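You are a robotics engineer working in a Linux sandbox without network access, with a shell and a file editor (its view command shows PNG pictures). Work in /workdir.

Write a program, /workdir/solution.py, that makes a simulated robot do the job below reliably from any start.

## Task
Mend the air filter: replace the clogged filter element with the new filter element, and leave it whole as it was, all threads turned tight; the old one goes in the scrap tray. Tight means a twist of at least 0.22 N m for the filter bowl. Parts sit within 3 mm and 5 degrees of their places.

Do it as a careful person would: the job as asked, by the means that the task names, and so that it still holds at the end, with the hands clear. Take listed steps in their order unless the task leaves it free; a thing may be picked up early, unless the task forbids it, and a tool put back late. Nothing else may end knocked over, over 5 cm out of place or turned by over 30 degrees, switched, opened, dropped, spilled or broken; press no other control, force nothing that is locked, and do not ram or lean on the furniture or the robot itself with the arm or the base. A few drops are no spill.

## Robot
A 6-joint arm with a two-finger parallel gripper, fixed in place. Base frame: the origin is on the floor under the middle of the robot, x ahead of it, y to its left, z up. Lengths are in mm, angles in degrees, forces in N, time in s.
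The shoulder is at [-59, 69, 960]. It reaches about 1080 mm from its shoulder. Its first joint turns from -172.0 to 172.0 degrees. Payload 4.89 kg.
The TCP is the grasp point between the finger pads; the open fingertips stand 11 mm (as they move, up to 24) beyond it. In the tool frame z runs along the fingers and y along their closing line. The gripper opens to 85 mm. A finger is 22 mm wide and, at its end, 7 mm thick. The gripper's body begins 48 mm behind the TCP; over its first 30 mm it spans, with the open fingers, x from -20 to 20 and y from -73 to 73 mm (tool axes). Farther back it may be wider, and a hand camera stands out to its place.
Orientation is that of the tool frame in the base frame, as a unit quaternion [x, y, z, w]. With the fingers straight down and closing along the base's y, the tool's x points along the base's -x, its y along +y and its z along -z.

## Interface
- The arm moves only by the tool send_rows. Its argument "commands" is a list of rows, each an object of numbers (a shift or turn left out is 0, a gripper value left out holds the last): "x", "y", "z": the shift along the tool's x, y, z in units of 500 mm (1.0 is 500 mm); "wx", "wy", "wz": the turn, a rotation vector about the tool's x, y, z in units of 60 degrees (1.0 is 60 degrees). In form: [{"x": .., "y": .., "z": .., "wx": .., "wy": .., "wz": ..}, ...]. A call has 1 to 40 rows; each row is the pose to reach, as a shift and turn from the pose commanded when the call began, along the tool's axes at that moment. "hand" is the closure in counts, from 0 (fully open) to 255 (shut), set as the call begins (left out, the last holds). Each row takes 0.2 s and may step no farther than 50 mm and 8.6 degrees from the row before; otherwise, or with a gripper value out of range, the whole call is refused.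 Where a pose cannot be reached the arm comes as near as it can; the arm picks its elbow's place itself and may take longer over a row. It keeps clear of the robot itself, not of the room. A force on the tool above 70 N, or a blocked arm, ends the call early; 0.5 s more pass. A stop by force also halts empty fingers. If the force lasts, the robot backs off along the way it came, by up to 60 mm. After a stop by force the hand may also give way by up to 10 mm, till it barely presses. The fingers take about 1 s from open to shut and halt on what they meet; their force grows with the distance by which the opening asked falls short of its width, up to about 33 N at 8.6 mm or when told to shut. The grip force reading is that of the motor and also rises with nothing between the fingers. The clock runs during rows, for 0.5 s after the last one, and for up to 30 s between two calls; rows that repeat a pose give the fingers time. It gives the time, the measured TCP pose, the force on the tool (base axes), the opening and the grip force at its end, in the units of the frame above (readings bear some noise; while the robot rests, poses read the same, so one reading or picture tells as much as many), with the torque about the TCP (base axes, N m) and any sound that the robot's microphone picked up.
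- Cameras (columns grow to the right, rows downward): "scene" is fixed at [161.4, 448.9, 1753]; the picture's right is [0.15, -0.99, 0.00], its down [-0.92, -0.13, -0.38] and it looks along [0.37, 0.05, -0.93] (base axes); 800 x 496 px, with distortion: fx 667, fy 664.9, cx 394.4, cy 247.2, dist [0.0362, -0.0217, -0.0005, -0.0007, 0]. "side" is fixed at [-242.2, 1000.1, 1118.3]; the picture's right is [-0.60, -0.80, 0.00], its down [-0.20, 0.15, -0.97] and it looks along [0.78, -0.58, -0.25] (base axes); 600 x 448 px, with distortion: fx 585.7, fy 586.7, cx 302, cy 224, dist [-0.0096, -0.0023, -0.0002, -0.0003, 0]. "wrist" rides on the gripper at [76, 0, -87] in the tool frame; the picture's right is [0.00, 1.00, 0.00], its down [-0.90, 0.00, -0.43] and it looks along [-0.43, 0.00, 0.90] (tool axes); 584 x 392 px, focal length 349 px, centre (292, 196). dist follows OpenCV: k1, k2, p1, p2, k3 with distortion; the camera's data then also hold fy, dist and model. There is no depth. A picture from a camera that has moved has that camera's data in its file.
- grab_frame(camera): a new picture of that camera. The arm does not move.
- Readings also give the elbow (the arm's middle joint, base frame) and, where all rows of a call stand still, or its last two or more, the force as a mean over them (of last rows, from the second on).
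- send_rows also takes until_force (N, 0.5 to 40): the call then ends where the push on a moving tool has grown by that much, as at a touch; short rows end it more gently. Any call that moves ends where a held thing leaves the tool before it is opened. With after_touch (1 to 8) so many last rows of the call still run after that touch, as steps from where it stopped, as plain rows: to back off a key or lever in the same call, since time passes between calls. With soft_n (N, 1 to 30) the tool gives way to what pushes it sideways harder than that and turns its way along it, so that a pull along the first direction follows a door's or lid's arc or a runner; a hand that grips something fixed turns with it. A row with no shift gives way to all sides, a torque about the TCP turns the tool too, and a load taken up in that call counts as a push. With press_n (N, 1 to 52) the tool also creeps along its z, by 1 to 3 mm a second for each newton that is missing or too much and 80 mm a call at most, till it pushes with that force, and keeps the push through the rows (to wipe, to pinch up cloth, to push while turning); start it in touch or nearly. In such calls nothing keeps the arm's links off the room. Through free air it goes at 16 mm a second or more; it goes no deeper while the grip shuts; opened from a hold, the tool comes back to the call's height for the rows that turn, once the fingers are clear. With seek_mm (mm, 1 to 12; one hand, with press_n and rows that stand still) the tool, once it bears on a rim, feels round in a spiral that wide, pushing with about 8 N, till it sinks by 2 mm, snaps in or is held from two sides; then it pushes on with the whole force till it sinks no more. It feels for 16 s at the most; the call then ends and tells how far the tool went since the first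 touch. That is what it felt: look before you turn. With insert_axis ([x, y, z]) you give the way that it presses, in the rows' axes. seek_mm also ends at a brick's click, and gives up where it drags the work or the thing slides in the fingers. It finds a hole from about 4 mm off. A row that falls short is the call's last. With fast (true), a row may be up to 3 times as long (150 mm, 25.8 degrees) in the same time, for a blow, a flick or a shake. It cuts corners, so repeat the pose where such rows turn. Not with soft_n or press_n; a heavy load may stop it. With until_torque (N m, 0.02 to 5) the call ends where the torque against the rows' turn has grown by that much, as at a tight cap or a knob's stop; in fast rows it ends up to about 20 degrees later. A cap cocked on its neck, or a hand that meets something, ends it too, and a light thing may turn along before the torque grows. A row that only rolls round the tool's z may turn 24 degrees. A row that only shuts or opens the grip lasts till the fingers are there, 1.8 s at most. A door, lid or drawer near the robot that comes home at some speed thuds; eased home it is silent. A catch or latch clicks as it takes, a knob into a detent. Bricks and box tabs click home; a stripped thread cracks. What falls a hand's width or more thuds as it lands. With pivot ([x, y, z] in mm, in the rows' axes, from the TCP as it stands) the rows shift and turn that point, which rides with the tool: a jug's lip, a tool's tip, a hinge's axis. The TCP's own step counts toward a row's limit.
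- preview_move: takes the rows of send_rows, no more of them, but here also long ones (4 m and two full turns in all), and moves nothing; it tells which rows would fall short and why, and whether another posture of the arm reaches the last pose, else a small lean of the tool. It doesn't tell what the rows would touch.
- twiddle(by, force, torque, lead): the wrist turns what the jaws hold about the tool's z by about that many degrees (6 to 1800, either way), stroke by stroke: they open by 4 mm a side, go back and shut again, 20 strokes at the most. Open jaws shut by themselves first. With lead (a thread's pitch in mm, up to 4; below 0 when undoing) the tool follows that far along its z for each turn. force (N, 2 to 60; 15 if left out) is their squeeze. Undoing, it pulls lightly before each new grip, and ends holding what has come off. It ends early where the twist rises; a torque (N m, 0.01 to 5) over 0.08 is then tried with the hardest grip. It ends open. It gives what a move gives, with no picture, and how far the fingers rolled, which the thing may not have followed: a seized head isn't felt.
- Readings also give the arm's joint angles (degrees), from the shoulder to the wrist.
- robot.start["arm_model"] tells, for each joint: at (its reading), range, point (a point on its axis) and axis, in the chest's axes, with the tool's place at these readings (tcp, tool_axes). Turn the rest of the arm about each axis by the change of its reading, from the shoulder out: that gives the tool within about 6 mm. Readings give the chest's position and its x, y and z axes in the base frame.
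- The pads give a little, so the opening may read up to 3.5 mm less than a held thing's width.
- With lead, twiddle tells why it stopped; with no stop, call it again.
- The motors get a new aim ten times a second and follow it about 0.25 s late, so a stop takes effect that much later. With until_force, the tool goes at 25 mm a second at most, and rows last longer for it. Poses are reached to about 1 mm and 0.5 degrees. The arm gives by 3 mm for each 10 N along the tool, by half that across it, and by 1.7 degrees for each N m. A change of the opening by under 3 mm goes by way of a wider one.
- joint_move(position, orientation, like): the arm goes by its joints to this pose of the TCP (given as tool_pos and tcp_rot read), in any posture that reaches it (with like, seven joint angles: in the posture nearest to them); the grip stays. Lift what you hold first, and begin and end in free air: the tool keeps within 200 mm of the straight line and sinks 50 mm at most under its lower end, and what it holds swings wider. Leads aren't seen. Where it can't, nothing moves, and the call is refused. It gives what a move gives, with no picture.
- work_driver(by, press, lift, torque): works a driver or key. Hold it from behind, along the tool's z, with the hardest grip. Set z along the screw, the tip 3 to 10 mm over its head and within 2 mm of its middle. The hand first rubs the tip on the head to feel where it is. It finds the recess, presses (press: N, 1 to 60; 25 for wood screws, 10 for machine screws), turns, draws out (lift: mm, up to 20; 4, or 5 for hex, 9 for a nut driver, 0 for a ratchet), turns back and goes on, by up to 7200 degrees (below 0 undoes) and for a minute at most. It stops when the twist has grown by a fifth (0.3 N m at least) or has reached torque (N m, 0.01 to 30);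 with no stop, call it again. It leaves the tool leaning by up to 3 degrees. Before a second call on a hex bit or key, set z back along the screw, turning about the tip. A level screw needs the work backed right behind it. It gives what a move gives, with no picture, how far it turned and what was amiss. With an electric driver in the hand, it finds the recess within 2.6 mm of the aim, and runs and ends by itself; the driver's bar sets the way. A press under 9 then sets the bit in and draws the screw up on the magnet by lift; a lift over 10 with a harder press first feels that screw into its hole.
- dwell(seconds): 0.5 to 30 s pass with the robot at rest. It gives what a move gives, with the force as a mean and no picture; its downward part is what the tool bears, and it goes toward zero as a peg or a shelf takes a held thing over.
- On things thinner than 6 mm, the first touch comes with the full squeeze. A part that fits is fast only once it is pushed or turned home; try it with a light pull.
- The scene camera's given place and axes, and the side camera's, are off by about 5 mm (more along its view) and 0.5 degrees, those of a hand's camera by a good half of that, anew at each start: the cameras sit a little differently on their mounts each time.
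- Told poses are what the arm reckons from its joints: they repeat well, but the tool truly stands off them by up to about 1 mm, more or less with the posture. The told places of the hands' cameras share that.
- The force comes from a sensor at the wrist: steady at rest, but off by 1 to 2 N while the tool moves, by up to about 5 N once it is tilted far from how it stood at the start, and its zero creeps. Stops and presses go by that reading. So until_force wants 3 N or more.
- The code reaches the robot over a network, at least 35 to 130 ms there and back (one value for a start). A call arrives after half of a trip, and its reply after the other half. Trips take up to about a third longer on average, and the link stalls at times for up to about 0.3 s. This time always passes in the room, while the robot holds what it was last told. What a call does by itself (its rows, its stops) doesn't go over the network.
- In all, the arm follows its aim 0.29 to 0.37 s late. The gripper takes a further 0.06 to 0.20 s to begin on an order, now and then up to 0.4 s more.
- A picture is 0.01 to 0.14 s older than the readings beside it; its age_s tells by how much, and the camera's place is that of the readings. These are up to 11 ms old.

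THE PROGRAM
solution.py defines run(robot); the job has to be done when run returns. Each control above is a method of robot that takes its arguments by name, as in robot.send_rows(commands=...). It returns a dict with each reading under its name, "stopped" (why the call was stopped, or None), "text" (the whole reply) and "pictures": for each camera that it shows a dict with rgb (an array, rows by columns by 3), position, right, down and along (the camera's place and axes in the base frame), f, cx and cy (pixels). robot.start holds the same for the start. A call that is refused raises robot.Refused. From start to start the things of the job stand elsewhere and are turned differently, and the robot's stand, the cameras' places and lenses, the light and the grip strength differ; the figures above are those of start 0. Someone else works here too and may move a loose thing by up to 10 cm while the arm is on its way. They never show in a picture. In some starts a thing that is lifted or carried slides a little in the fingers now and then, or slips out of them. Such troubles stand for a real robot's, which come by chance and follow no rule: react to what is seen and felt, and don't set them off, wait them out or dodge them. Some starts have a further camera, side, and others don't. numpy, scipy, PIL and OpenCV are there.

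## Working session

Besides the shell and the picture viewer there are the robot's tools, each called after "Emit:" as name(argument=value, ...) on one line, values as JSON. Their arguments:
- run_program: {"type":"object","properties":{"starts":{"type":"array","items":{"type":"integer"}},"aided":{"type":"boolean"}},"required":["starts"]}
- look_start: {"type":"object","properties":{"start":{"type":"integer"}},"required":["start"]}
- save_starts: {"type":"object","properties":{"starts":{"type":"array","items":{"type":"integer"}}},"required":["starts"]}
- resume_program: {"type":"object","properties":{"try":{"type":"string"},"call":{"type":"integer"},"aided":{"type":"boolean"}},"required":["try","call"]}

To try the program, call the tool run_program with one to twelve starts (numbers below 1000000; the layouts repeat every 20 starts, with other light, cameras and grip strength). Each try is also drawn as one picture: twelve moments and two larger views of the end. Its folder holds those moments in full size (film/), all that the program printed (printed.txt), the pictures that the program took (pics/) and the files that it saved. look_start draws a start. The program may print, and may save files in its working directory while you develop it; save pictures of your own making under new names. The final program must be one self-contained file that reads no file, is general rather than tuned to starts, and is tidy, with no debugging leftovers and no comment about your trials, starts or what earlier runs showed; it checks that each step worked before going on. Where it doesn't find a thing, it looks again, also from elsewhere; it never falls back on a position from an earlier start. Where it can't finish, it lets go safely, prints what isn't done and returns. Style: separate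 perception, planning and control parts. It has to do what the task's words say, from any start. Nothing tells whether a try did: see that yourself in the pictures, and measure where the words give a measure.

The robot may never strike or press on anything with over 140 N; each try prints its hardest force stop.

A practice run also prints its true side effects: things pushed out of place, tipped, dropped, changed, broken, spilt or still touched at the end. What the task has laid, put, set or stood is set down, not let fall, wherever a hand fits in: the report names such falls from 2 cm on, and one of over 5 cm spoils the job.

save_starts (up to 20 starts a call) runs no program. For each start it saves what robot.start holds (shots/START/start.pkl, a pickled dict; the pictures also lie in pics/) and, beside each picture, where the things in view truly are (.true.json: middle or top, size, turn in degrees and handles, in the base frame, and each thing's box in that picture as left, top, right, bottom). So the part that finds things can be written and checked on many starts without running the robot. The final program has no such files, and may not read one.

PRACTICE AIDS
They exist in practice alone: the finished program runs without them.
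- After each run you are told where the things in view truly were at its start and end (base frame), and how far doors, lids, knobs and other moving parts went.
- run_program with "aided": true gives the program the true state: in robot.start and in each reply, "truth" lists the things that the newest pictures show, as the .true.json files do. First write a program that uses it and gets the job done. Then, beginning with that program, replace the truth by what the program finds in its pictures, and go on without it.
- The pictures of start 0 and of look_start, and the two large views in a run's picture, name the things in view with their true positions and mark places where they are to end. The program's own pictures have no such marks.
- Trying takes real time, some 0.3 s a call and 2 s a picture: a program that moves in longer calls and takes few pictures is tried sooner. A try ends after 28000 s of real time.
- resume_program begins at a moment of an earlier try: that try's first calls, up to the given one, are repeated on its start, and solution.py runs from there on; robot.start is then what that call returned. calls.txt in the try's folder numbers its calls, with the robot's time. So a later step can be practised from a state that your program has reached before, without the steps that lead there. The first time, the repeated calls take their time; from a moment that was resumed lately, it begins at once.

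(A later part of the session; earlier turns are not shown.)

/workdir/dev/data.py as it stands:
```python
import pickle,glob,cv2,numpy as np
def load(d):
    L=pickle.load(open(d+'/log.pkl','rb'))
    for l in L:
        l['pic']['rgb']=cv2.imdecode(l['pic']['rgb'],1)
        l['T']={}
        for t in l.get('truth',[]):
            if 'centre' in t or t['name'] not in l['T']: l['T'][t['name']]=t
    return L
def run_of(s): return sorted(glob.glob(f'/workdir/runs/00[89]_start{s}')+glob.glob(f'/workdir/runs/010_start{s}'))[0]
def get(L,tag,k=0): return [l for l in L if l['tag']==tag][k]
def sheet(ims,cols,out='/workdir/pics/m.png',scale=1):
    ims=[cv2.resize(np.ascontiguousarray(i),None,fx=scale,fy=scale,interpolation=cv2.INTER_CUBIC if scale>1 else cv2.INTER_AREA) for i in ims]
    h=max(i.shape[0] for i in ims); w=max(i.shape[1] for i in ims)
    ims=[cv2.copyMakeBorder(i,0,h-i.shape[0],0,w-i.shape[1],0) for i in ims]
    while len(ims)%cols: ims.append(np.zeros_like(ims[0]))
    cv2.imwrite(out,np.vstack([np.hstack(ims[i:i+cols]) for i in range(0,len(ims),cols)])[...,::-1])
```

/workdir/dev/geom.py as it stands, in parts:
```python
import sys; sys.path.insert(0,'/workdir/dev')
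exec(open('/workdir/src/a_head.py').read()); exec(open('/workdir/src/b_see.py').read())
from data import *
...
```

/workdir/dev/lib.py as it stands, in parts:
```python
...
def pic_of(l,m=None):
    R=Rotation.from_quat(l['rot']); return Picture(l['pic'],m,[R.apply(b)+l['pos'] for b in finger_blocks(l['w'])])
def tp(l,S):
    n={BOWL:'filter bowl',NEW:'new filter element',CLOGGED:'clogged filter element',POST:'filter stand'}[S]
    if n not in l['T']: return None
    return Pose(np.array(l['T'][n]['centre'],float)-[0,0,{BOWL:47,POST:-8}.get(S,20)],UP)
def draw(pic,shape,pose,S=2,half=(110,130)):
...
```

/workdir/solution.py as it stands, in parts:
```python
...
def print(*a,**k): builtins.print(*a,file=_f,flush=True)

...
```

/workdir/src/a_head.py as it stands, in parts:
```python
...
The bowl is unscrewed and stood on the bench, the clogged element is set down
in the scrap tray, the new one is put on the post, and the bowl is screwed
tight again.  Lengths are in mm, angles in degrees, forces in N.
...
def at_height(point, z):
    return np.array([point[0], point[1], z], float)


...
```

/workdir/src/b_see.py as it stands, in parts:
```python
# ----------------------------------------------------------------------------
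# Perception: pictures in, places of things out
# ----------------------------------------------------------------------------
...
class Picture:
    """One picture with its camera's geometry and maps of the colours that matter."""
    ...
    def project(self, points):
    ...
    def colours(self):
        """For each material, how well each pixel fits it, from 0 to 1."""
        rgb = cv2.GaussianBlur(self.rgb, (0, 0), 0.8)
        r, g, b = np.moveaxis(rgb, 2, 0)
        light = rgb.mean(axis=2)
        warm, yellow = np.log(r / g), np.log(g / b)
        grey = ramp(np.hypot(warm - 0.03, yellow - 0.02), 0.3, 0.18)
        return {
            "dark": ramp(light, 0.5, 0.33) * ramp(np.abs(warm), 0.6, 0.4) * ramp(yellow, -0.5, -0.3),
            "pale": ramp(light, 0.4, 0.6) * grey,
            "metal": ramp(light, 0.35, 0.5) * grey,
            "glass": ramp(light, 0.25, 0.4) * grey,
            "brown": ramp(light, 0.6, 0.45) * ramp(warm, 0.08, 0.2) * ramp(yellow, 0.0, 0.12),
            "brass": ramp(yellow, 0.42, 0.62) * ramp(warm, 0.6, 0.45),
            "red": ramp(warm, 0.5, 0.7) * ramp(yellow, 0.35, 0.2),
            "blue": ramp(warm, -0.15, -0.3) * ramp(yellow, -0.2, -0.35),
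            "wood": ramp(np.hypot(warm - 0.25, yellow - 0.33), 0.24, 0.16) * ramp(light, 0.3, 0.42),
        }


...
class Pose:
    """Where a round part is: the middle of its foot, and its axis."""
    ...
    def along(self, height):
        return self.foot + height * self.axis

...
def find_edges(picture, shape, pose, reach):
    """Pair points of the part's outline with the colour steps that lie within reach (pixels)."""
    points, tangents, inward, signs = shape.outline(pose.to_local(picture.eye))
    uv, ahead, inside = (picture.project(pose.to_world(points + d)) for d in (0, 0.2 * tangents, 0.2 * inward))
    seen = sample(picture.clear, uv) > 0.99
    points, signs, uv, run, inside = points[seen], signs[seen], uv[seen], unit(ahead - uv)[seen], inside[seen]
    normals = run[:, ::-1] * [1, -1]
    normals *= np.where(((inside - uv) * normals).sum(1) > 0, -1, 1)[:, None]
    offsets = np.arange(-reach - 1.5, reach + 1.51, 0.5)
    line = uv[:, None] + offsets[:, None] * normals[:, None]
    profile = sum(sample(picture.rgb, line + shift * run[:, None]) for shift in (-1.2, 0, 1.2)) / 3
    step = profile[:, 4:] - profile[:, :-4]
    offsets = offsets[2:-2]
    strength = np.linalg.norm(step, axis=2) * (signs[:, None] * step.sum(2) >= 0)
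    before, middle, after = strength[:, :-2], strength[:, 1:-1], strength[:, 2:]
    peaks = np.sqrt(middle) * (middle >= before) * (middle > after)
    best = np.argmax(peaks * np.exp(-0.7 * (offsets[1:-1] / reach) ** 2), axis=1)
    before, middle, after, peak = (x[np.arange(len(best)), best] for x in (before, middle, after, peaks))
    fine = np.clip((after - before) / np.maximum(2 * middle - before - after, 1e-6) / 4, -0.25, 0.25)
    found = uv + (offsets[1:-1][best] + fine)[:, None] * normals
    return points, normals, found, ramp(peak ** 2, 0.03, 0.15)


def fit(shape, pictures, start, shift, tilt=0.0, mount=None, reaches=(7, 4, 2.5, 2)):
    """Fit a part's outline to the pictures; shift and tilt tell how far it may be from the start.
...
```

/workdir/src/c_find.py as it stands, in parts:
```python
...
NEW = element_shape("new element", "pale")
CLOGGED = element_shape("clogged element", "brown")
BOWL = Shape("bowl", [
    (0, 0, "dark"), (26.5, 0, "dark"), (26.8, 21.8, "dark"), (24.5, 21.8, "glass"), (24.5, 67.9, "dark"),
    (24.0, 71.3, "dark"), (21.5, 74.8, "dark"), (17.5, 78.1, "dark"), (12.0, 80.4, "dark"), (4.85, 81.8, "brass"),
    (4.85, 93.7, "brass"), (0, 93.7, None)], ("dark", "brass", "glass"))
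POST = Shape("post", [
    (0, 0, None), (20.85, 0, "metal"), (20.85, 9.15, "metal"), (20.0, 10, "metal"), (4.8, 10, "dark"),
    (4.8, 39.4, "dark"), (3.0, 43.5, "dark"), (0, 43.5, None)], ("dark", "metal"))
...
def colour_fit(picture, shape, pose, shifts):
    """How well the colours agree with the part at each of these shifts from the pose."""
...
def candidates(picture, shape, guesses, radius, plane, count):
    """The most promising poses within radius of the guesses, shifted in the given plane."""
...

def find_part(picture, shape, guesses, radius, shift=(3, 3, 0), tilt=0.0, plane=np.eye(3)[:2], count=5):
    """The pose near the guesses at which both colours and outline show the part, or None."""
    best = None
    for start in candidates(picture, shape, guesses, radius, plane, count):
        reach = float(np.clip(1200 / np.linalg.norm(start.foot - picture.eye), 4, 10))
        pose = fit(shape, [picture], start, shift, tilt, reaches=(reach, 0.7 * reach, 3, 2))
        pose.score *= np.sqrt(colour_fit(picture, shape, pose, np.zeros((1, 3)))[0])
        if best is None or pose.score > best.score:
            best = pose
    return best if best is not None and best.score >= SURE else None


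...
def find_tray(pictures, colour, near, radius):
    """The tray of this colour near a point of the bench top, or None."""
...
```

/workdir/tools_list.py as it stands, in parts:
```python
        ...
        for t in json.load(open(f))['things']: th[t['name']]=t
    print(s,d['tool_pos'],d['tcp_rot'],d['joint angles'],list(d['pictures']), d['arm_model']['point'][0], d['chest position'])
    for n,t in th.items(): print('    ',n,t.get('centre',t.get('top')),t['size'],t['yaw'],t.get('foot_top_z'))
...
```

View /workdir/pics/m.png

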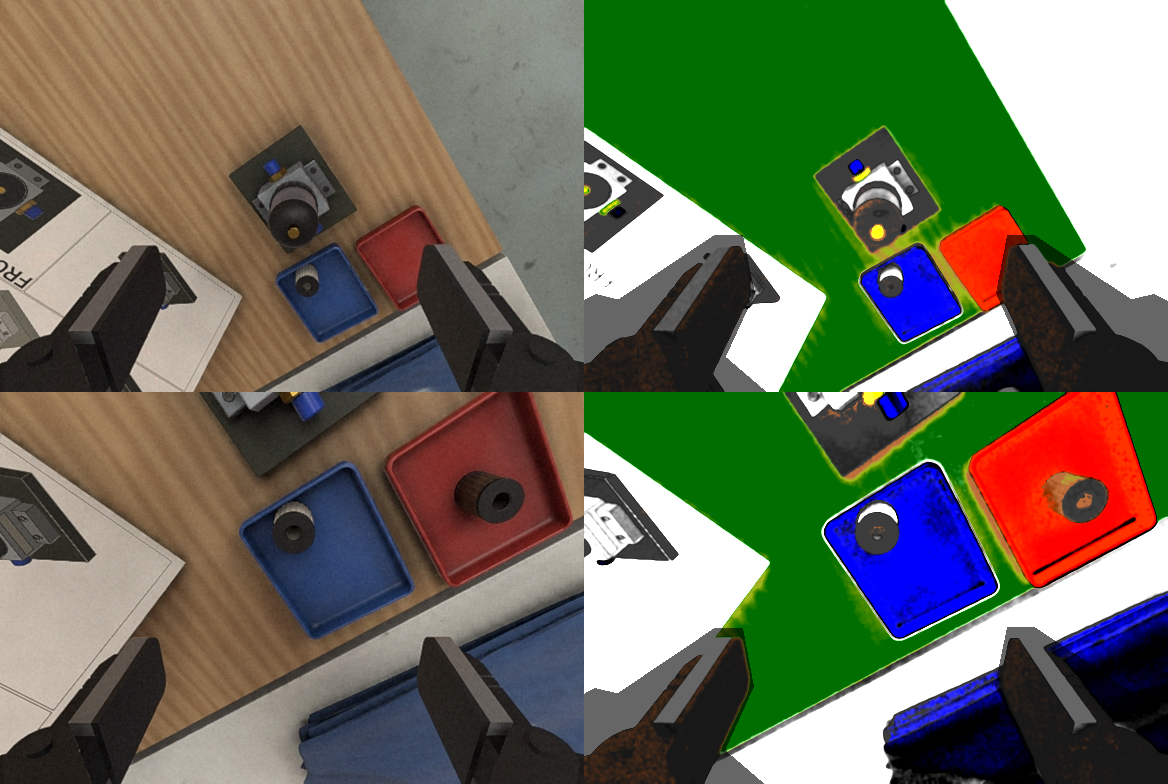

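```bash
cd /workdir && sed -i 's/"pale": ramp(light, 0.4, 0.6) \* grey/"pale": ramp(light, 0.3, 0.5) * grey/; s/plane=np.eye(3)\[:2\], count=5)/plane=np.eye(3)[:2], count=10)/' src/c_find.py src/b_see.py && cat > dev/ev4.py <<'EOF'
exec(open('/workdir/dev/lib.py').read())
from multiprocessing import Pool
cv2.setNumThreads(1)
M=pickle.load(open('/workdir/dev/mounts.pkl','rb'))
TAGS=['overview','cal','old_high','old_hover','old_carried','post','new_high','new_hover','new_carried','bowl2_high','end']
def allfits(picture,shape,z,c):
    out=[]
    for start in candidates(picture, shape, [Pose(at_height(c,z),UP)], 250, np.eye(3)[:2], 14):
        reach = float(np.clip(1200 / np.linalg.norm(start.foot - picture.eye), 4, 10))
        pose = fit(shape, [picture], start, (3,3,0), 0, reaches=(reach, 0.7 * reach, 3, 2))
        cf=colour_fit(picture, shape, pose, np.zeros((1, 3)))[0]
        out.append((pose,pose.score,cf,start.score))
    return out
def one(s):
    L=load(run_of(s)); res=[]
    for tag in TAGS:
        l=get(L,tag); pic=pic_of(l,M[s])
        for S,z in ((NEW,744),(CLOGGED,744),(BOWL,740),(BOWL,800),(NEW,810),(CLOGGED,810),(POST,800)):
            P=tp(l,S)
            for rank,(p,e,c,c0) in enumerate(allfits(pic,S,z,l['pos'])):
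                true=P is not None and np.linalg.norm(P.foot-p.foot)<9
                oth=[o.name for o in (NEW,CLOGGED,BOWL) if tp(l,o) is not None and np.linalg.norm(pic.project(tp(l,o).along(o.height))-pic.project(p.along(S.height)))<12]
                res.append((s,tag,S.name,z,true,e,c,rank,oth,p.foot))
    return res
if __name__=='__main__':
    with Pool(2) as P: R=sum(P.map(one,range(20)),[])
    pickle.dump(R,open('/workdir/dev/fp.pkl','wb'))
    for key in sorted({r[2:4] for r in R}):
        A=[r for r in R if r[2:4]==key]
        f=lambda r:r[5]*np.sqrt(r[6])
        T=sorted([r for r in A if r[4]],key=f); F=sorted([r for r in A if not r[4]],key=f)[::-1]
        sh=lambda r:f"{r[0]}/{r[1]} {f(r):.2f}(e{r[5]:.2f} c{r[6]:.2f} r{r[7]}){r[8] if not r[4] else ''}"
        print(key,len(T),'maxrank',max([r[7] for r in T],default=None)); print('  T',[sh(r) for r in T[:5]]); print('  F',[sh(r) for r in F[:6]])
EOF
time python3 dev/ev4.py
```

```text
('bowl', 740) 38 maxrank 4
  T ['6/bowl2_high 0.06(e0.09 c0.46 r1)', '2/bowl2_high 0.06(e0.08 c0.50 r1)', '1/bowl2_high 0.06(e0.08 c0.58 r1)', '10/bowl2_high 0.06(e0.09 c0.49 r1)', '11/bowl2_high 0.07(e0.10 c0.58 r1)']
  F ["1/overview 0.28(e0.39 c0.53 r0)['clogged element', 'bowl']", "3/overview 0.28(e0.36 c0.59 r0)['clogged element', 'bowl']", "7/overview 0.27(e0.36 c0.57 r0)['clogged element', 'bowl']", "8/overview 0.26(e0.37 c0.52 r0)['clogged element', 'bowl']", "8/overview 0.26(e0.35 c0.57 r3)['bowl']", "19/overview 0.26(e0.37 c0.49 r3)['clogged element', 'bowl']"]
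('bowl', 800) 106 maxrank 6
  T ['0/end 0.05(e0.07 c0.49 r2)', '1/end 0.06(e0.09 c0.48 r3)', '11/end 0.06(e0.09 c0.50 r2)', '19/end 0.07(e0.10 c0.49 r3)', '18/end 0.07(e0.11 c0.47 r3)']
  F ['3/cal 0.21(e0.31 c0.45 r3)[]', '2/cal 0.20(e0.30 c0.46 r2)[]', '19/cal 0.20(e0.29 c0.50 r2)[]', '5/cal 0.20(e0.29 c0.48 r3)[]', '5/overview 0.20(e0.29 c0.48 r2)[]', '8/overview 0.19(e0.25 c0.56 r1)[]']
('clogged element', 744) 86 maxrank 7
  T ['0/new_high 0.06(e0.10 c0.32 r3)', '4/new_high 0.09(e0.12 c0.57 r1)', '19/new_high 0.10(e0.15 c0.42 r2)', '19/new_high 0.10(e0.13 c0.50 r1)', '6/new_high 0.13(e0.17 c0.59 r3)']
  F ["6/new_high 0.42(e0.69 c0.37 r8)['new element']", '6/cal 0.28(e0.36 c0.58 r4)[]', "19/old_high 0.27(e0.32 c0.74 r0)['clogged element']", "8/old_high 0.27(e0.32 c0.72 r0)['clogged element']", "5/old_high 0.27(e0.32 c0.72 r0)['clogged element']", "6/old_high 0.27(e0.32 c0.72 r0)['clogged element']"]
('clogged element', 810) 53 maxrank 7
  T ['3/overview 0.06(e0.11 c0.28 r7)', '10/old_hover 0.08(e0.12 c0.48 r1)', '0/old_hover 0.08(e0.11 c0.52 r1)', '0/old_high 0.08(e0.11 c0.56 r1)', '14/old_hover 0.09(e0.11 c0.57 r1)']
  F ['6/cal 0.29(e0.37 c0.60 r1)[]', '19/old_high 0.29(e0.38 c0.56 r1)[]', '2/cal 0.28(e0.37 c0.57 r4)[]', '6/old_high 0.27(e0.35 c0.60 r2)[]', '19/cal 0.27(e0.36 c0.57 r4)[]', '2/cal 0.27(e0.36 c0.58 r2)[]']
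('new element', 744) 232 maxrank 13
  T ['0/new_high 0.07(e0.10 c0.50 r7)', '10/overview 0.08(e0.11 c0.50 r11)', '11/new_hover 0.08(e0.12 c0.48 r11)', '17/post 0.08(e0.12 c0.49 r13)', '10/old_carried 0.10(e0.14 c0.47 r1)']
  F ['0/old_high 0.40(e0.47 c0.73 r1)[]', '8/bowl2_high 0.39(e0.49 c0.65 r3)[]', "1/old_hover 0.39(e0.47 c0.69 r1)['new element']", '13/cal 0.37(e0.45 c0.68 r4)[]', "8/bowl2_high 0.35(e0.46 c0.60 r1)['new element']", '12/overview 0.32(e0.42 c0.59 r12)[]']
('new element', 810) 6 maxrank 7
  T ['2/end 0.07(e0.08 c0.66 r3)', '7/end 0.08(e0.11 c0.59 r2)', '18/end 0.09(e0.11 c0.63 r3)', '4/end 0.09(e0.12 c0.65 r1)', '7/bowl2_high 0.23(e0.32 c0.53 r7)']
  F ['19/new_carried 0.35(e0.42 c0.70 r1)[]', '18/cal 0.35(e0.41 c0.72 r0)[]', "6/overview 0.35(e0.46 c0.58 r12)['new element']", '12/old_hover 0.35(e0.45 c0.61 r1)[]', "16/overview 0.35(e0.44 c0.61 r8)['new element']", '3/old_hover 0.35(e0.45 c0.61 r1)[]']
('post', 800) 96 maxrank 11
  T ['11/end 0.07(e0.09 c0.64 r10)', '9/end 0.08(e0.10 c0.65 r7)', '5/end 0.09(e0.12 c0.64 r4)', '3/end 0.09(e0.12 c0.66 r6)', '5/end 0.09(e0.12 c0.64 r6)']
  F ['8/cal 0.42(e0.48 c0.75 r4)[]', '6/end 0.39(e0.48 c0.66 r4)[]', '11/cal 0.39(e0.49 c0.61 r10)[]', '19/overview 0.39(e0.52 c0.56 r10)[]', '13/overview 0.38(e0.44 c0.74 r1)[]', '4/overview 0.37(e0.52 c0.51 r12)[]']
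real	3m59.212s
user	7m9.474s
sys	0m1.005s
```

```bash
cd /workdir && cat > dev/ev5.py <<'EOF'
exec(open('/workdir/dev/lib.py').read())
from multiprocessing import Pool
cv2.setNumThreads(1)
M=pickle.load(open('/workdir/dev/mounts.pkl','rb'))
np.set_printoptions(precision=1,suppress=True,linewidth=200)
CASES=[('bowl_lifted',BOWL,56),('bowl_carried',BOWL,56),('bowl_low',BOWL,56),('old_lifted',CLOGGED,30),('old_carried',CLOGGED,30),('old_low',CLOGGED,30),('new_grip',NEW,43),('new_lifted',NEW,43),('new_carried',NEW,43),('new_over',NEW,43),('new_in',NEW,43),('bowl2_lifted',BOWL,56),('bowl2_carried',BOWL,56),('bowl2_over',BOWL,56)]
def one(s):
    global SURE
    SURE=0.0
    L=load(run_of(s)); out={}
    for tag,S,h in CASES:
        l=get(L,tag); P=tp(l,S); R=Rotation.from_quat(l['rot'])
        if P is None: out[tag]=None; continue
        g=Pose(np.array(l['pos'])-h*UP,UP); pic=pic_of(l,M[s])
        p=find_part(pic,S,[g],15,shift=(4,4,6),tilt=3,plane=R.apply(np.eye(3)[[0,2]]),count=4)
        c={BOWL:47}.get(S,20)
        out[tag]=(np.r_[R.inv().apply(p.along(c)-P.along(c)),p.tilt,p.score,R.inv().apply(g.foot-P.foot)[2]],draw(pic,S,p,1,(110,130))) if p else None
    return out
if __name__=='__main__':
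    with Pool(2) as P: R=P.map(one,range(20))
    for k in R[0]:
        A=np.array([r[k][0] for r in R if r[k] is not None])
        print(k,len(A),'mean',A[:,:4].mean(0),'sd',A[:,:4].std(0),'max',np.abs(A[:,:4]).max(0),'score %.2f %.2f'%(A[:,4].min(),np.median(A[:,4])))
    sheet([R[s][k][1] for s in (2,5,12) for k in ('bowl_carried','old_carried','new_lifted','new_carried','new_over','new_in','bowl2_carried')],7)
EOF
time python3 dev/ev5.py
```

```text
bowl_lifted 20 mean [ 0.6 -0.2 -1.2  0.4] sd [0.5 0.6 0.5 0.2] max [1.6 1.7 1.9 0.7] score 0.59 0.67
bowl_carried 20 mean [ 0.6  0.1 -1.   0.3] sd [0.5 0.6 0.5 0.2] max [2.2 1.1 2.  0.8] score 0.76 0.81
bowl_low 20 mean [ 0.5  0.2 -1.   0.4] sd [0.5 0.6 0.6 0.2] max [1.6 1.5 1.7 0.8] score 0.74 0.81
old_lifted 20 mean [ 0.3  0.2 -0.3  1.1] sd [0.9 0.5 0.9 1.9] max [1.8 1.1 2.2 5.9] score 0.46 0.52
old_carried 20 mean [-0.3 -0.   0.2  1.9] sd [1.6 0.6 1.4 2.3] max [5.2 1.9 4.2 5.7] score 0.38 0.56
old_low 20 mean [-0.4  0.1  0.3  2.2] sd [1.7 0.5 1.4 2.4] max [5.2 1.  4.1 6. ] score 0.39 0.53
new_grip 20 mean [ 0.4  0.3 -0.4  0.5] sd [1.1 0.6 0.6 1.1] max [4.1 1.4 2.  5.2] score 0.54 0.69
new_lifted 20 mean [ 0.7  0.3 -0.6  0.2] sd [0.5 0.6 0.4 0.1] max [1.7 1.4 1.3 0.5] score 0.69 0.76
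new_carried 20 mean [ 0.6  0.1 -0.5  0.2] sd [0.5 0.6 0.4 0.1] max [1.8 1.  1.2 0.7] score 0.66 0.71
new_over 20 mean [ 0.6  0.2 -0.6  0.4] sd [0.6 0.5 0.4 0.2] max [1.8 1.  1.2 1. ] score 0.65 0.73
new_in 20 mean [ 0.5  0.1 -0.6  0.4] sd [0.4 0.7 0.2 0.2] max [1.2 1.2 0.9 0.9] score 0.71 0.75
bowl2_lifted 20 mean [ 0.6  0.1 -0.7  0.2] sd [0.4 0.5 0.4 0.1] max [1.4 0.9 1.4 0.5] score 0.69 0.79
bowl2_carried 20 mean [ 0.6  0.1 -1.   0.4] sd [0.5 0.7 0.4 0.2] max [1.6 1.3 1.9 0.9] score 0.70 0.77
bowl2_over 20 mean [ 0.6  0.1 -0.7  0.4] sd [0.5 0.6 0.4 0.2] max [1.4 1.3 1.6 0.9] score 0.73 0.80
real	0m17.414s
user	0m30.177s
sys	0m1.217s
```

View /workdir/pics/m.png

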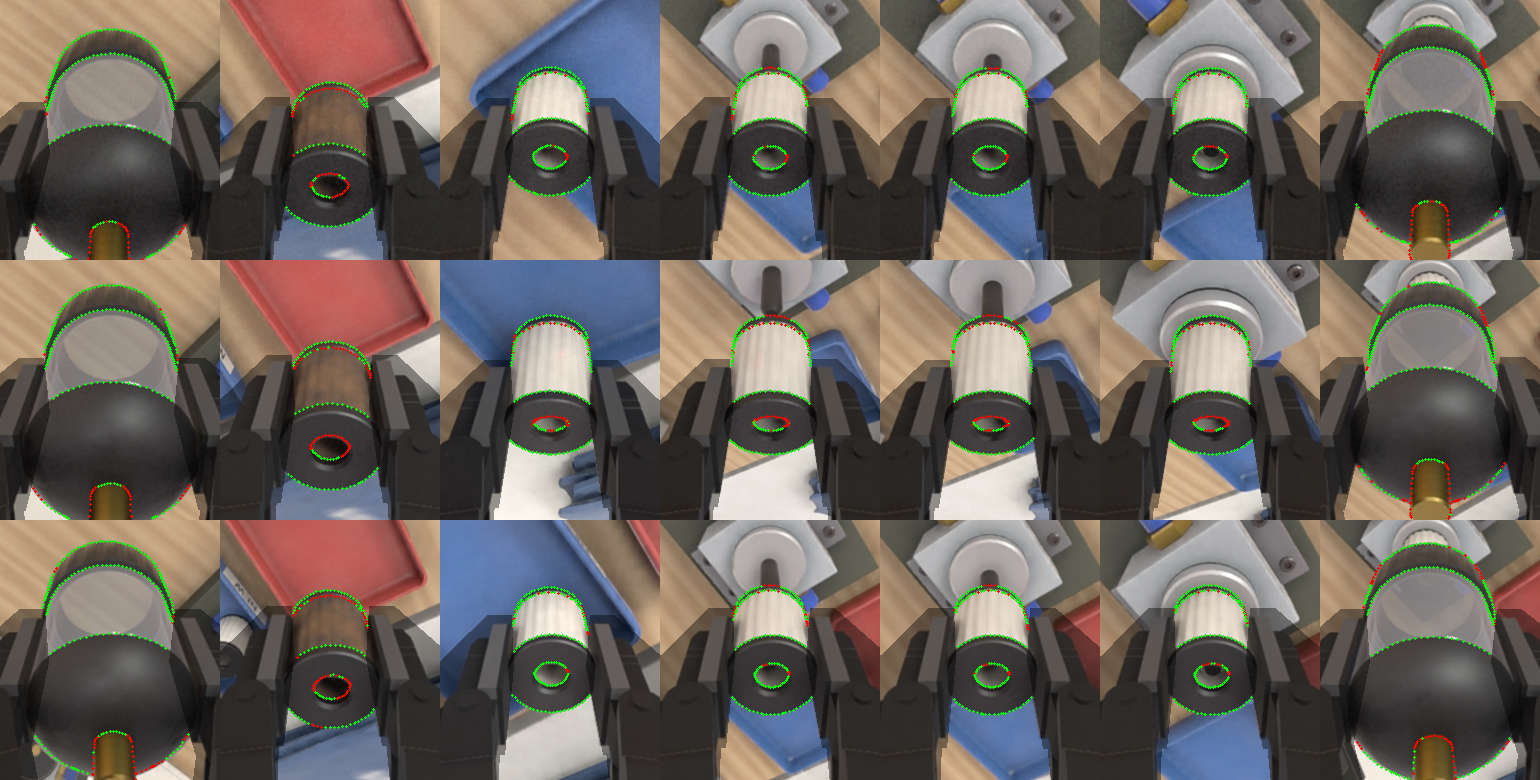

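```bash
cd /workdir && cat > dev/ev6.py <<'EOF'
exec(open('/workdir/dev/lib.py').read())
import json
from multiprocessing import Pool
cv2.setNumThreads(1)
np.set_printoptions(precision=0,suppress=True,linewidth=200)
def one(s):
    global SURE
    SURE=0
    S=pickle.load(open(f'/workdir/shots/{s}/start.pkl','rb'))
    T={}
    for f in glob.glob(f'/workdir/shots/{s}/pics/*.true.json'):
        j=json.load(open(f)); j=j if isinstance(j,list) else j.get('things',j)
        for t in j: T[t['name']]=t
    b=np.array(T['filter bowl']['centre'])-[0,0,47]; tr=np.array(T['scrap tray'].get('centre',T['scrap tray'].get('top')))
    out=f"s{s} chest {S['chest position']} tcp {S['tool_pos']}"
    for cam in ('scene','side'):
        pic=Picture(S['pictures'][cam]); t0=time.process_time()
        p=find_part(pic,BOWL,[Pose(np.array([60,0,800.]),UP)],1000,shift=(6,6,15)); t1=time.process_time()
        t=find_tray([pic],'red',np.array([60,0,740.]),1000)
        out+=f" | {cam} bowl {None if p is None else (p.foot-b,round(float(p.score),2))} {t1-t0:.1f}s tray {None if t is None else ((t.middle-tr)[:2],round(t.score,2))} {time.process_time()-t1:.1f}s"
    return out.replace('array','')
if __name__=='__main__':
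    with Pool(2) as P:
        for r in P.map(one,range(20)): print(r)
    S=pickle.load(open(f'/workdir/shots/0/start.pkl','rb')); print(S['arm_model'])
EOF
time python3 dev/ev6.py; grep -h break runs/010_start1*/printed.txt | cut -c1-170 | head -12
```

```text
s0 chest [0.0, 0.0, 960.1] tcp [158.8, 436.1, 1114.8] | scene bowl (([  6.,   8., -14.]), 0.74) 1.0s tray (([-1.,  8.]), 0.96) 0.6s | side bowl (([-3., -5., -1.]), 0.56) 1.4s tray (([-1., -4.]), 0.77) 0.6s
s1 chest [0.1, -0.2, 959.9] tcp [461.3, 408.3, 1014.2] | scene bowl (([ 29., -29.,  -9.]), 0.67) 2.3s tray (([ 15., -14.]), 0.89) 0.6s | side bowl (([-1.,  2., -3.]), 0.74) 1.6s tray (([-3., 10.]), 0.86) 0.6s
s2 chest [0.2, 0.2, 960.1] tcp [558.2, 51.7, 1024.4] | scene bowl (([ 1., -5., -8.]), 0.7) 1.4s tray (([ 1., -2.]), 0.62) 0.6s | side bowl (([ 11., -12.,  -0.]), 0.55) 1.7s tray (([13., -8.]), 0.72) 0.6s
s3 chest [0.0, 0.0, 960.0] tcp [154.4, 536.8, 1104.3] | scene bowl (([  4., -13., -11.]), 0.7) 1.5s tray (([-1., -2.]), 0.95) 0.6s | side bowl (([ 5., -1., -3.]), 0.73) 0.8s tray (([ 5., -8.]), 0.77) 0.6s
s4 chest [0.1, -0.2, 959.9] tcp [84.8, 595.8, 1039.8] | scene bowl (([-4., -0., -6.]), 0.71) 1.8s tray (([-1., 10.]), 0.76) 0.6s | side bowl (([ 109., -601.,   -2.]), 0.29) 2.6s tray (([-7., 28.]), 0.74) 0.6s
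s5 chest [0.1, 0.1, 959.8] tcp [30.9, 457.6, 1016.7] | scene bowl (([ 1., -7.,  1.]), 0.7) 1.9s tray (([ 5., -4.]), 0.84) 0.5s | side bowl (([ 4., -1., -6.]), 0.58) 2.2s tray (([-1., 14.]), 0.79) 0.5s
s6 chest [-0.1, 0.1, 959.8] tcp [206.2, 398.6, 1090.2] | scene bowl (([  5.,  -4., -12.]), 0.71) 1.2s tray (([-1., -2.]), 0.99) 0.6s | side bowl (([-0.,  5., -2.]), 0.57) 0.6s tray (([-1.,  4.]), 0.73) 0.5s
s7 chest [0.1, 0.1, 960.0] tcp [559.1, 45.3, 1086.0] | scene bowl (([  7., -15.,  -7.]), 0.71) 1.8s tray (([ 3., -4.]), 0.94) 0.5s | side bowl (([ 0., -4., -2.]), 0.64) 0.8s tray (([ -3., -16.]), 0.7) 0.5s
s8 chest [-0.2, -0.2, 960.0] tcp [245.4, 585.2, 1088.8] | scene bowl (([ 18.,  -4., -21.]), 0.68) 1.1s tray (([11.,  0.]), 0.57) 0.6s | side bowl (([ 2., -7., -3.]), 0.61) 1.5s tray (([-1.,  0.]), 0.7) 0.6s
s9 chest [0.0, 0.2, 959.9] tcp [333.9, 427.4, 1030.3] | scene bowl (([  7.,  -8., -20.]), 0.68) 1.9s tray (([-3., 10.]), 0.92) 0.5s | side bowl (([ 4., -9.,  0.]), 0.51) 2.2s tray (([ 3., -2.]), 0.77) 0.5s
s10 chest [-0.2, 0.1, 960.1] tcp [513.3, 323.7, 1006.8] | scene bowl (([  5.,  -8., -10.]), 0.65) 2.1s tray (([3., 4.]), 0.63) 0.5s | side bowl (([ 3.,  1., -2.]), 0.7) 1.8s tray (([ 3., -2.]), 0.69) 0.5s
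s11 chest [-0.0, -0.1, 960.1] tcp [546.6, 127.9, 1067.2] | scene bowl (([ -1.,  -8., -10.]), 0.67) 2.2s tray (([-7., 10.]), 0.85) 0.6s | side bowl (([-5., -3., -3.]), 0.61) 0.8s tray (([ -1., -14.]), 0.63) 0.5s
s12 chest [0.0, 0.3, 960.1] tcp [370.9, 390.1, 1035.2] | scene bowl (([ 14.,   5., -18.]), 0.73) 1.0s tray (([ 8., 15.]), 0.95) 0.6s | side bowl (([ 7., -5., -3.]), 0.64) 1.7s tray (([ 8., -9.]), 0.61) 0.6s
s13 chest [-0.0, -0.1, 960.1] tcp [369.0, 365.3, 1026.8] | scene bowl (([-15.,  -1., -13.]), 0.74) 1.2s tray (([-21.,   2.]), 0.98) 0.5s | side bowl (([13., -3., -7.]), 0.56) 1.7s tray (([ 3., 14.]), 0.8) 0.5s
s14 chest [-0.1, -0.1, 960.0] tcp [220.4, -514.1, 1018.0] | scene bowl (([ 6., -5., -9.]), 0.72) 1.4s tray (([12., -5.]), 0.92) 0.5s | side bowl (([-10., -12.,  -4.]), 0.51) 1.4s tray (([ 0., -5.]), 0.7) 0.5s
s15 chest [0.1, -0.0, 960.0] tcp [458.3, 294.7, 1087.2] | scene bowl (([-3.,  6., -1.]), 0.81) 1.2s tray (([-7.,  6.]), 0.89) 0.5s | side bowl (([ 3., -4., -7.]), 0.61) 1.3s tray (([-7.,  0.]), 0.87) 0.5s
s16 chest [-0.2, -0.0, 960.0] tcp [252.1, -421.6, 1053.5] | scene bowl (([ -6., -15., -11.]), 0.68) 1.3s tray (([  6., -11.]), 0.84) 0.5s | side bowl (([ 2.,  1., -4.]), 0.7) 1.7s tray (([0., 1.]), 0.71) 0.5s
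s17 chest [-0.1, -0.1, 960.0] tcp [484.6, 194.5, 1072.1] | scene bowl (([  7.,  -1., -12.]), 0.61) 2.3s tray (([ 1., 22.]), 0.86) 0.6s | side bowl (([ 0.,  3., -1.]), 0.69) 2.3s tray (([ 1., 10.]), 0.49) 0.6s
s18 chest [0.1, 0.1, 960.0] tcp [213.1, 383.0, 1012.3] | scene bowl (([  1.,  11., -14.]), 0.62) 2.3s tray (([-7., 32.]), 0.89) 0.6s | side bowl (([-3., -8., -7.]), 0.69) 1.8s tray (([-7.,  2.]), 0.88) 0.6s
s19 chest [0.1, 0.0, 960.0] tcp [360.5, 353.4, 1048.2] | scene bowl (([ 0.,  1., -5.]), 0.76) 1.4s tray (([-1.,  4.]), 0.96) 0.6s | side bowl (([  8.,   0., -11.]), 0.57) 1.9s tray (([-7., 16.]), 0.77) 0.6s
{'at': [59.86, -8.7, 0.0, 102.09, 93.28, 90.05, 59.78], 'range': [[-170.0, 170.0], [-95.0, 112.0], [0.0, 0.0], [2.0, 164.0], [-66.0, 273.0], [-170.0, 170.0], [-175.0, 175.0]], 'point': [[60.0, 0.0, 0.0], [-59.3, 69.3, 0.0], [-59.3, 69.3, 0.0], [21.7, -52.1, 420.1], [218.2, 286.3, 396.9], [108.4, 350.1, 396.9], [158.6, 436.4, 296.7]], 'axis': [[0.0, 0.0, 1.0], [-0.8648, 0.5022, 0.0], [0.0, 0.0, 0.0], [-0.8648, 0.5022, 0.0], [0.8648, -0.5022, 0.0], [-0.5022, -0.8648, 0.0019], [-0.0001, -0.0021, -1.0]], 'slides': [False, False, False, False, False, False, False], 'tcp': [158.5, 436.1, 154.7], 'tool_axes': [[-1.0, -0.0013, 0.0001], [-0.0013, 1.0, -0.0021], [-0.0001, -0.0021, -1.0]]}
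real	0m45.434s
user	1m26.501s
sys	0m0.410s
```

```bash
cd /workdir && ls runs | tr '\n' ' '; ls runs/010_start12 | head; grep -h -E "^(break|undo)" runs/009_start*/printed.txt | sed -E 's/p=\[[^]]*\]//' | cut -c1-130 | head -24; grep -h -E "^(do|tight)" runs/009_start5/printed.txt | sed -E 's/p=\[[^]]*\]//' | cut -c1-200
```

```text
002_start0 003_start1 004_start1 005_start1 006_start1 007_start1 008_start14 008_start2 008_start5 009_start0 009_start3 009_start4 009_start6 009_start7 009_start8 009_start9 010_start1 010_start10 010_start11 010_start12 010_start13 010_start15 010_start16 010_start17 010_start18 010_start19 calls.txt
film
film.png
log.pkl
pics
printed.txt
solution.py
trace.txt
break: t=29.5  yaw=-97.3 F=[0.6, 0.6, 0.6] T=[-0.05, 0.34, -0.38] w=47.9 ff=32.3 stop=None []
break: t=30.6  yaw=-92.9 F=[1.2, 0.6, 1.0] T=[-0.06, 0.42, -0.35] w=47.9 ff=32.3 stop=None []
break: t=31.7  yaw=-88.5 F=[1.3, 1.3, 0.4] T=[-0.1, 0.41, -0.26] w=47.9 ff=31.7 stop=None []
undo: t=40.3  yaw=179.1 F=[2.9, -2.1, -0.3] T=[-0.01, 0.11, -0.04] w=47.9 ff=31.5 stop=None []
undo: t=63.9  yaw=179.1 F=[1.6, -2.9, 0.4] T=[-0.29, 0.19, -0.04] w=48.3 ff=32.5 stop=None []
undo: t=87.3  yaw=179.0 F=[0.0, -0.1, 0.1] T=[-0.03, 0.04, -0.01] w=48.6 ff=32.6 stop=None []
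undo: t=112.2  yaw=179.7 F=[1.6, -1.3, 0.9] T=[-0.06, 0.18, 0.01] w=47.9 ff=32.5 stop=None []
break: t=29.2  yaw=-89.8 F=[-0.9, 0.6, 0.1] T=[0.02, -0.27, -0.42] w=48.9 ff=33.1 stop=None []
break: t=30.3  yaw=-85.2 F=[-1.0, 0.2, 3.0] T=[0.11, -0.08, -0.36] w=48.9 ff=33.0 stop=None []
break: t=31.4  yaw=-81.0 F=[-0.7, 0.0, 3.4] T=[0.05, -0.11, -0.32] w=48.9 ff=33.5 stop=None []
undo: t=40.0  yaw=-173.5 F=[0.4, 0.7, 0.7] T=[-0.28, -0.06, -0.08] w=48.9 ff=33.1 stop=None []
undo: t=63.4  yaw=-173.6 F=[0.7, 0.5, 0.3] T=[-0.23, -0.03, -0.06] w=47.6 ff=32.8 stop=None []
undo: t=85.6  yaw=-173.3 F=[-0.3, 0.3, 0.7] T=[-0.26, -0.19, -0.05] w=48.4 ff=33.5 stop=None []
undo: t=110.3  yaw=-173.3 F=[0.5, 0.1, 0.4] T=[-0.02, 0.05, -0.01] w=48.9 ff=33.0 stop=None []
break: t=28.5  yaw=-89.8 F=[0.0, -0.3, 0.3] T=[0.22, 0.05, -0.4] w=48.8 ff=44.1 stop=None []
break: t=29.5  yaw=-85.1 F=[3.2, 0.9, 0.4] T=[0.18, 0.12, -0.37] w=48.8 ff=43.9 stop=None []
break: t=30.6  yaw=-81.1 F=[2.7, 0.8, 2.3] T=[0.02, 0.37, -0.31] w=48.8 ff=43.7 stop=None []
undo: t=39.0  yaw=-172.8 F=[0.0, 2.8, 0.0] T=[0.29, 0.09, -0.06] w=48.8 ff=44.3 stop=None []
undo: t=61.8  yaw=-173.0 F=[-0.2, 3.3, -0.2] T=[0.01, 0.03, -0.05] w=47.6 ff=43.1 stop=None []
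undo: t=85.0  yaw=-173.0 F=[0.2, -0.5, 0.1] T=[0.06, 0.03, -0.03] w=48.8 ff=43.3 stop=None []
undo: t=109.2  yaw=-173.3 F=[0.1, -0.1, 0.0] T=[0.01, 0.04, -0.01] w=48.8 ff=43.8 stop=None []
break: t=30.3  yaw=-100.2 F=[-1.3, -0.6, 1.3] T=[0.28, -0.22, -0.4] w=47.6 ff=25.4 stop=None []
break: t=31.4  yaw=-95.5 F=[-2.0, -0.7, 1.0] T=[0.34, -0.32, -0.36] w=47.6 ff=25.2 stop=None []
break: t=32.6  yaw=-91.5 F=[-1.2, -1.1, 1.5] T=[0.36, -0.17, -0.3] w=47.6 ff=25.5 stop=None []grep: runs/009_start5/printed.txt: No such file or directory
```

```bash
cd /workdir && for d in runs/008_* runs/009_* runs/010_*; do echo -n "$(basename $d): "; grep -h -E "^tight" $d/printed.txt | sed -E 's/.*T=\[[^,]*, [^,]*, ([^]]*)\].*/\1/' | tr '\n' ' '; echo; done; grep -h -E "^do" runs/008_start5/printed.txt | tail -2 | cut -c1-260; cat runs/010_start12/trace.txt | head -5 | cut -c1-300; grep -h -E "^  !" runs/010_start12/printed.txt | cut -c1-400 | sed -E 's/p=.*stop=/stop=/' | sort | uniq -c
```

```text
008_start14: 0.26 0.31 0.34 0.39 
008_start2: 0.23 0.29 0.35 0.38 0.42 
008_start5: 0.25 0.31 0.36 0.41 
009_start0: 0.25 0.26 0.32 0.34 0.41 
009_start3: 0.23 0.28 0.33 0.37 0.38 0.38 0.72 
009_start4: 0.2 0.24 0.29 0.34 0.36 0.38 0.62 
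009_start6: 0.26 0.3 0.35 0.4 
009_start7: 0.24 0.28 0.33 0.34 0.42 
009_start8: 0.27 0.31 0.35 0.41 
009_start9: 0.24 0.28 0.32 0.38 0.39 
010_start1: 
010_start10: 
010_start11: 
010_start12: 
010_start13: 
010_start15: 
010_start16: 
010_start17: 
010_start18: 
010_start19: 
do: t=315.6 p=[541.2, 554.9, 857.3] yaw=39.4 F=[0.8, -4.0, 1.3] T=[-0.01, -0.04, 0.06] w=48.8 ff=23.5 stop=None []
do: t=318.8 p=[541.0, 554.6, 856.8] yaw=-44.2 F=[0.4, -1.2, 0.0] T=[0.07, 0.0, -0.22] w=48.8 ff=23.9 stop=stopped in row 13: the torque grew by the amount asked; the commanded pose is now the measured one ['stopped in row 13: the torque grew by the amount aske
overview t 3.7 tcp [401.3, 408.8, 1089.7] w 85.3 ff 0.2 {'newf': ([490.0, 632.0, 764.0], 0), 'filterb': ([440.0, 455.0, 847.0], 0), 'cloggedf': ([440.0, 455.0, 830.0], 0), 'scrapt': ([390.0, 599.0, 750.0], 0), 'filters': ([440.0, 455.0, 792.0], 0), 'sparest': ([512.0, 611.0, 750.0], 0)}
cal t 5.3 tcp [440.7, 455.3, 1004.5] w 85.3 ff 0.1 {'newf': ([490.0, 632.0, 764.0], 0), 'filterb': ([440.0, 455.0, 847.0], 0), 'cloggedf': ([440.0, 455.0, 830.0], 0), 'scrapt': ([390.0, 599.0, 750.0], 0), 'filters': ([440.0, 455.0, 792.0], 0), 'sparest': ([512.0, 611.0, 750.0], 0)}
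cal t 9.0 tcp [440.4, 454.9, 938.9] w 85.3 ff 0.0 {'newf': ([490.0, 632.0, 764.0], 0), 'filterb': ([440.0, 455.0, 847.0], 0), 'cloggedf': ([440.0, 455.0, 830.0], 0), 'scrapt': ([390.0, 599.0, 750.0], 0), 'filters': ([440.0, 455.0, 792.0], 0), 'sparest': ([512.0, 611.0, 750.0], 0)}
  !: t=12.4 p=[441.3, 453.4, 938.7] yaw=-138.5 F=[-0.2, -0.1, 0.0] T=[-0.01, -0.04, 0.0] w=85.3 ff=0.1 stop=None ['out of reach, approached as far as the arm can: row 13 (row 13: joint 6 at its end (1 is at the shoulder); short by 2.0 mm and 10.0 degrees)']
cal t 12.4 tcp [441.3, 453.4, 938.7] w 85.3 ff 0.1 {'newf': ([490.0, 632.0, 764.0], 0), 'filterb': ([440.0, 455.0, 847.0], 0), 'cloggedf': ([440.0, 455.0, 830.0], 0), 'scrapt': ([390.0, 599.0, 750.0], 0), 'filters': ([440.0, 455.0, 792.0], 0), 'sparest': ([512.0, 611.0, 750.0], 0)}
```

View /workdir/runs/010_start12/film.png

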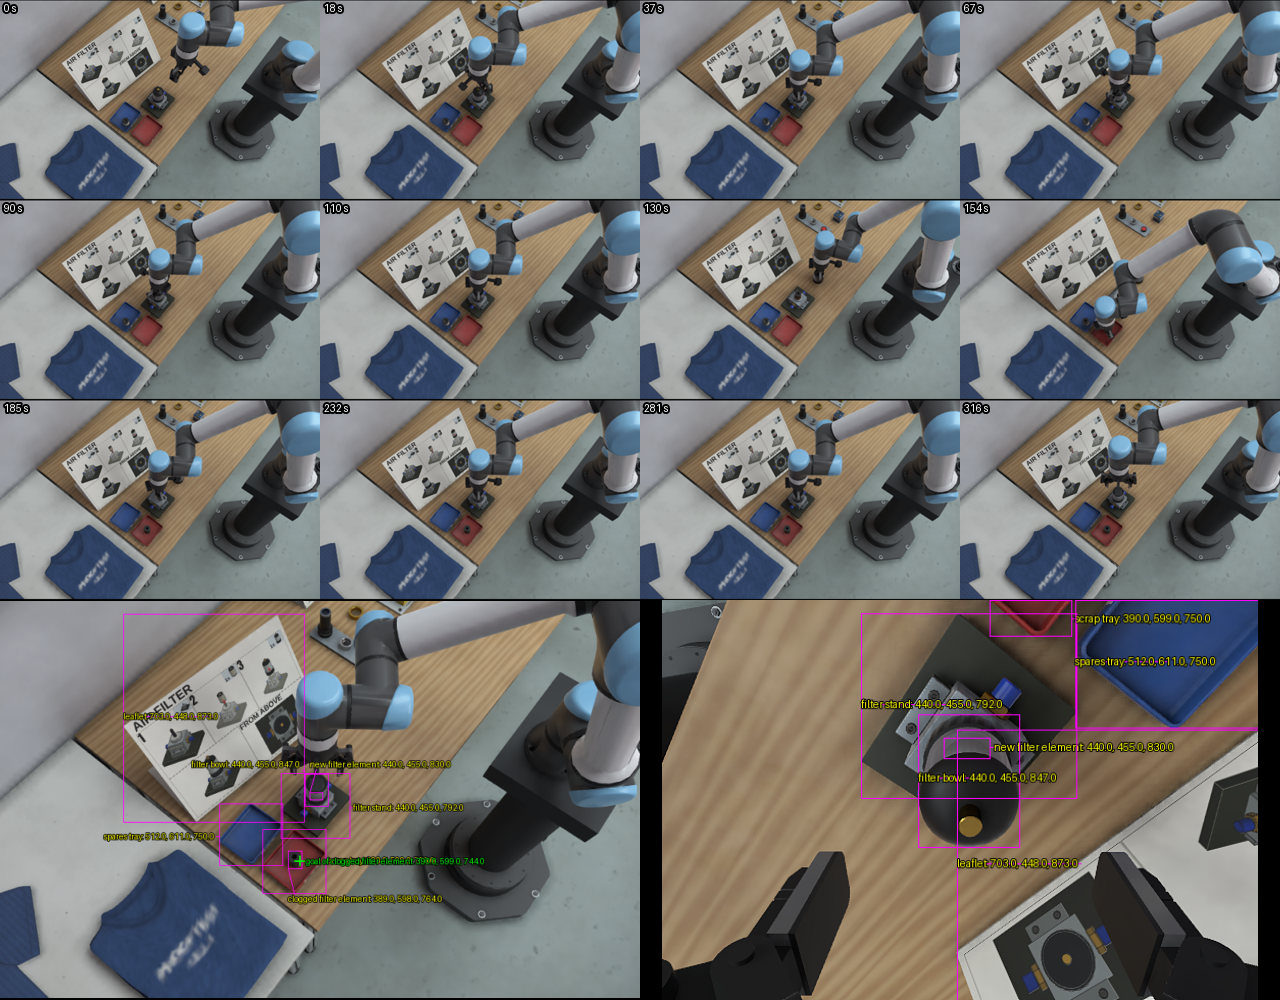

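```bash
cd /workdir && cp src/b_see.py /tmp/b_see_old.py && python3 - <<'EOF'
s=open('/workdir/src/b_see.py').read()
s=s.replace('''    step = profile[:, 4:] - profile[:, :-4]
''','''    step = profile[:, 4:] - profile[:, :-4]
    step /= np.sqrt(0.05 + (profile[:, 4:] + profile[:, :-4]).mean(axis=2, keepdims=True))
''')
open('/workdir/src/b_see.py','w').write(s)
EOF
python3 dev/ev3.py | cut -c1-150; python3 dev/ev5.py
```

```text
('bowl_hover', 'bowl') 20 err med 0.60 max 1.47 score min 0.67 med 0.72 []
('old_high', 'clogged element') 20 err med 0.56 max 1.31 score min 0.52 med 0.57 []
('old_hover', 'clogged element') 20 err med 0.61 max 1.07 score min 0.65 med 0.71 []
('old_around', 'clogged element') 20 err med 0.70 max 1.20 score min 0.64 med 0.72 []
('post', 'post') 20 err med 0.65 max 1.15 score min 0.88 med 0.92 []
('overview', 'new element') 20 err med 2.76 max 4.45 score min 0.66 med 0.77 [(0, 3.3, 0.78), (1, 3.2, 0.76), (2, 2.5, 0.69), (5, 3.2, 0.78), (6, 3.4,
('new_high', 'new element') 20 err med 0.73 max 1.43 score min 0.53 med 0.60 []
('new_hover', 'new element') 20 err med 0.53 max 1.31 score min 0.64 med 0.73 []
('new_around', 'new element') 20 err med 0.59 max 1.50 score min 0.59 med 0.74 []
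('new_done', 'new element') 20 err med 0.80 max 1.48 score min 0.67 med 0.71 []
('old_set', 'clogged element') 20 err med 0.69 max 1.69 score min 0.49 med 0.64 []
('bowl_parked', 'bowl') 20 err med 0.73 max 1.76 score min 0.64 med 0.77 []
('bowl2_high', 'bowl') 20 err med 0.70 max 1.33 score min 0.81 med 0.84 []
('bowl2_hover', 'bowl') 20 err med 0.68 max 1.69 score min 0.80 med 0.83 []
('bowl2_around', 'bowl') 20 err med 0.79 max 1.63 score min 0.60 med 0.77 []
('bowl2_on', 'bowl') 20 err med 0.69 max 1.41 score min 0.58 med 0.77 []
('end', 'bowl') 20 err med 0.51 max 1.28 score min 0.76 med 0.80 []
('new_carried', 'post') 20 err med 0.50 max 1.33 score min 0.56 med 0.63 []
('new_over', 'post') 20 err med 0.50 max 1.30 score min 0.39 med 0.44 [(2, 0.4, 0.4), (3, 0.5, 0.44), (6, 0.6, 0.42), (7, 0.3, 0.45), (8, 0.5, 0.45), 
bowl_lifted 20 mean [ 0.9 -0.2 -1.5  0.4] sd [0.5 0.6 0.5 0.2] max [1.8 1.7 2.2 0.7] score 0.61 0.67
bowl_carried 20 mean [ 0.8  0.  -1.2  0.4] sd [0.6 0.6 0.5 0.2] max [2.6 1.1 2.3 0.8] score 0.75 0.82
bowl_low 20 mean [ 0.8  0.1 -1.2  0.4] sd [0.5 0.6 0.6 0.2] max [2.  1.6 2.1 0.8] score 0.75 0.81
old_lifted 20 mean [ 0.3  0.2 -0.3  1.4] sd [1.1 0.5 1.  2.1] max [2.1 1.  2.1 5.7] score 0.51 0.60
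old_carried 20 mean [-0.2 -0.   0.   2.2] sd [1.4 0.6 1.2 2.5] max [2.3 1.9 2.3 5.8] score 0.53 0.63
old_low 20 mean [-0.2  0.1  0.1  2.3] sd [1.3 0.5 1.2 2.5] max [2.4 1.1 2.2 6. ] score 0.52 0.60
new_grip 20 mean [ 0.4  0.3 -0.5  0.7] sd [1.2 0.6 0.7 1.2] max [4.  1.4 2.  5.2] score 0.56 0.72
new_lifted 20 mean [ 0.9  0.2 -0.8  0.3] sd [0.5 0.5 0.4 0.1] max [2.  1.3 1.4 0.6] score 0.67 0.77
new_carried 20 mean [ 0.8  0.1 -0.6  0.3] sd [0.6 0.6 0.4 0.2] max [2.1 1.  1.5 0.9] score 0.63 0.73
new_over 20 mean [ 0.8  0.2 -0.7  0.4] sd [0.6 0.4 0.4 0.2] max [2.  0.9 1.4 1.1] score 0.63 0.73
new_in 20 mean [ 0.6  0.1 -0.7  0.4] sd [0.4 0.7 0.3 0.3] max [1.3 1.2 1.1 1. ] score 0.68 0.76
bowl2_lifted 20 mean [ 0.8  0.  -0.9  0.2] sd [0.4 0.5 0.4 0.1] max [1.7 1.  1.5 0.4] score 0.69 0.78
bowl2_carried 20 mean [ 0.8  0.1 -1.2  0.5] sd [0.5 0.7 0.5 0.2] max [1.9 1.3 2.3 1. ] score 0.72 0.78
bowl2_over 20 mean [ 0.8  0.  -0.9  0.4] sd [0.5 0.6 0.5 0.2] max [1.7 1.3 2.  0.9] score 0.76 0.82
```

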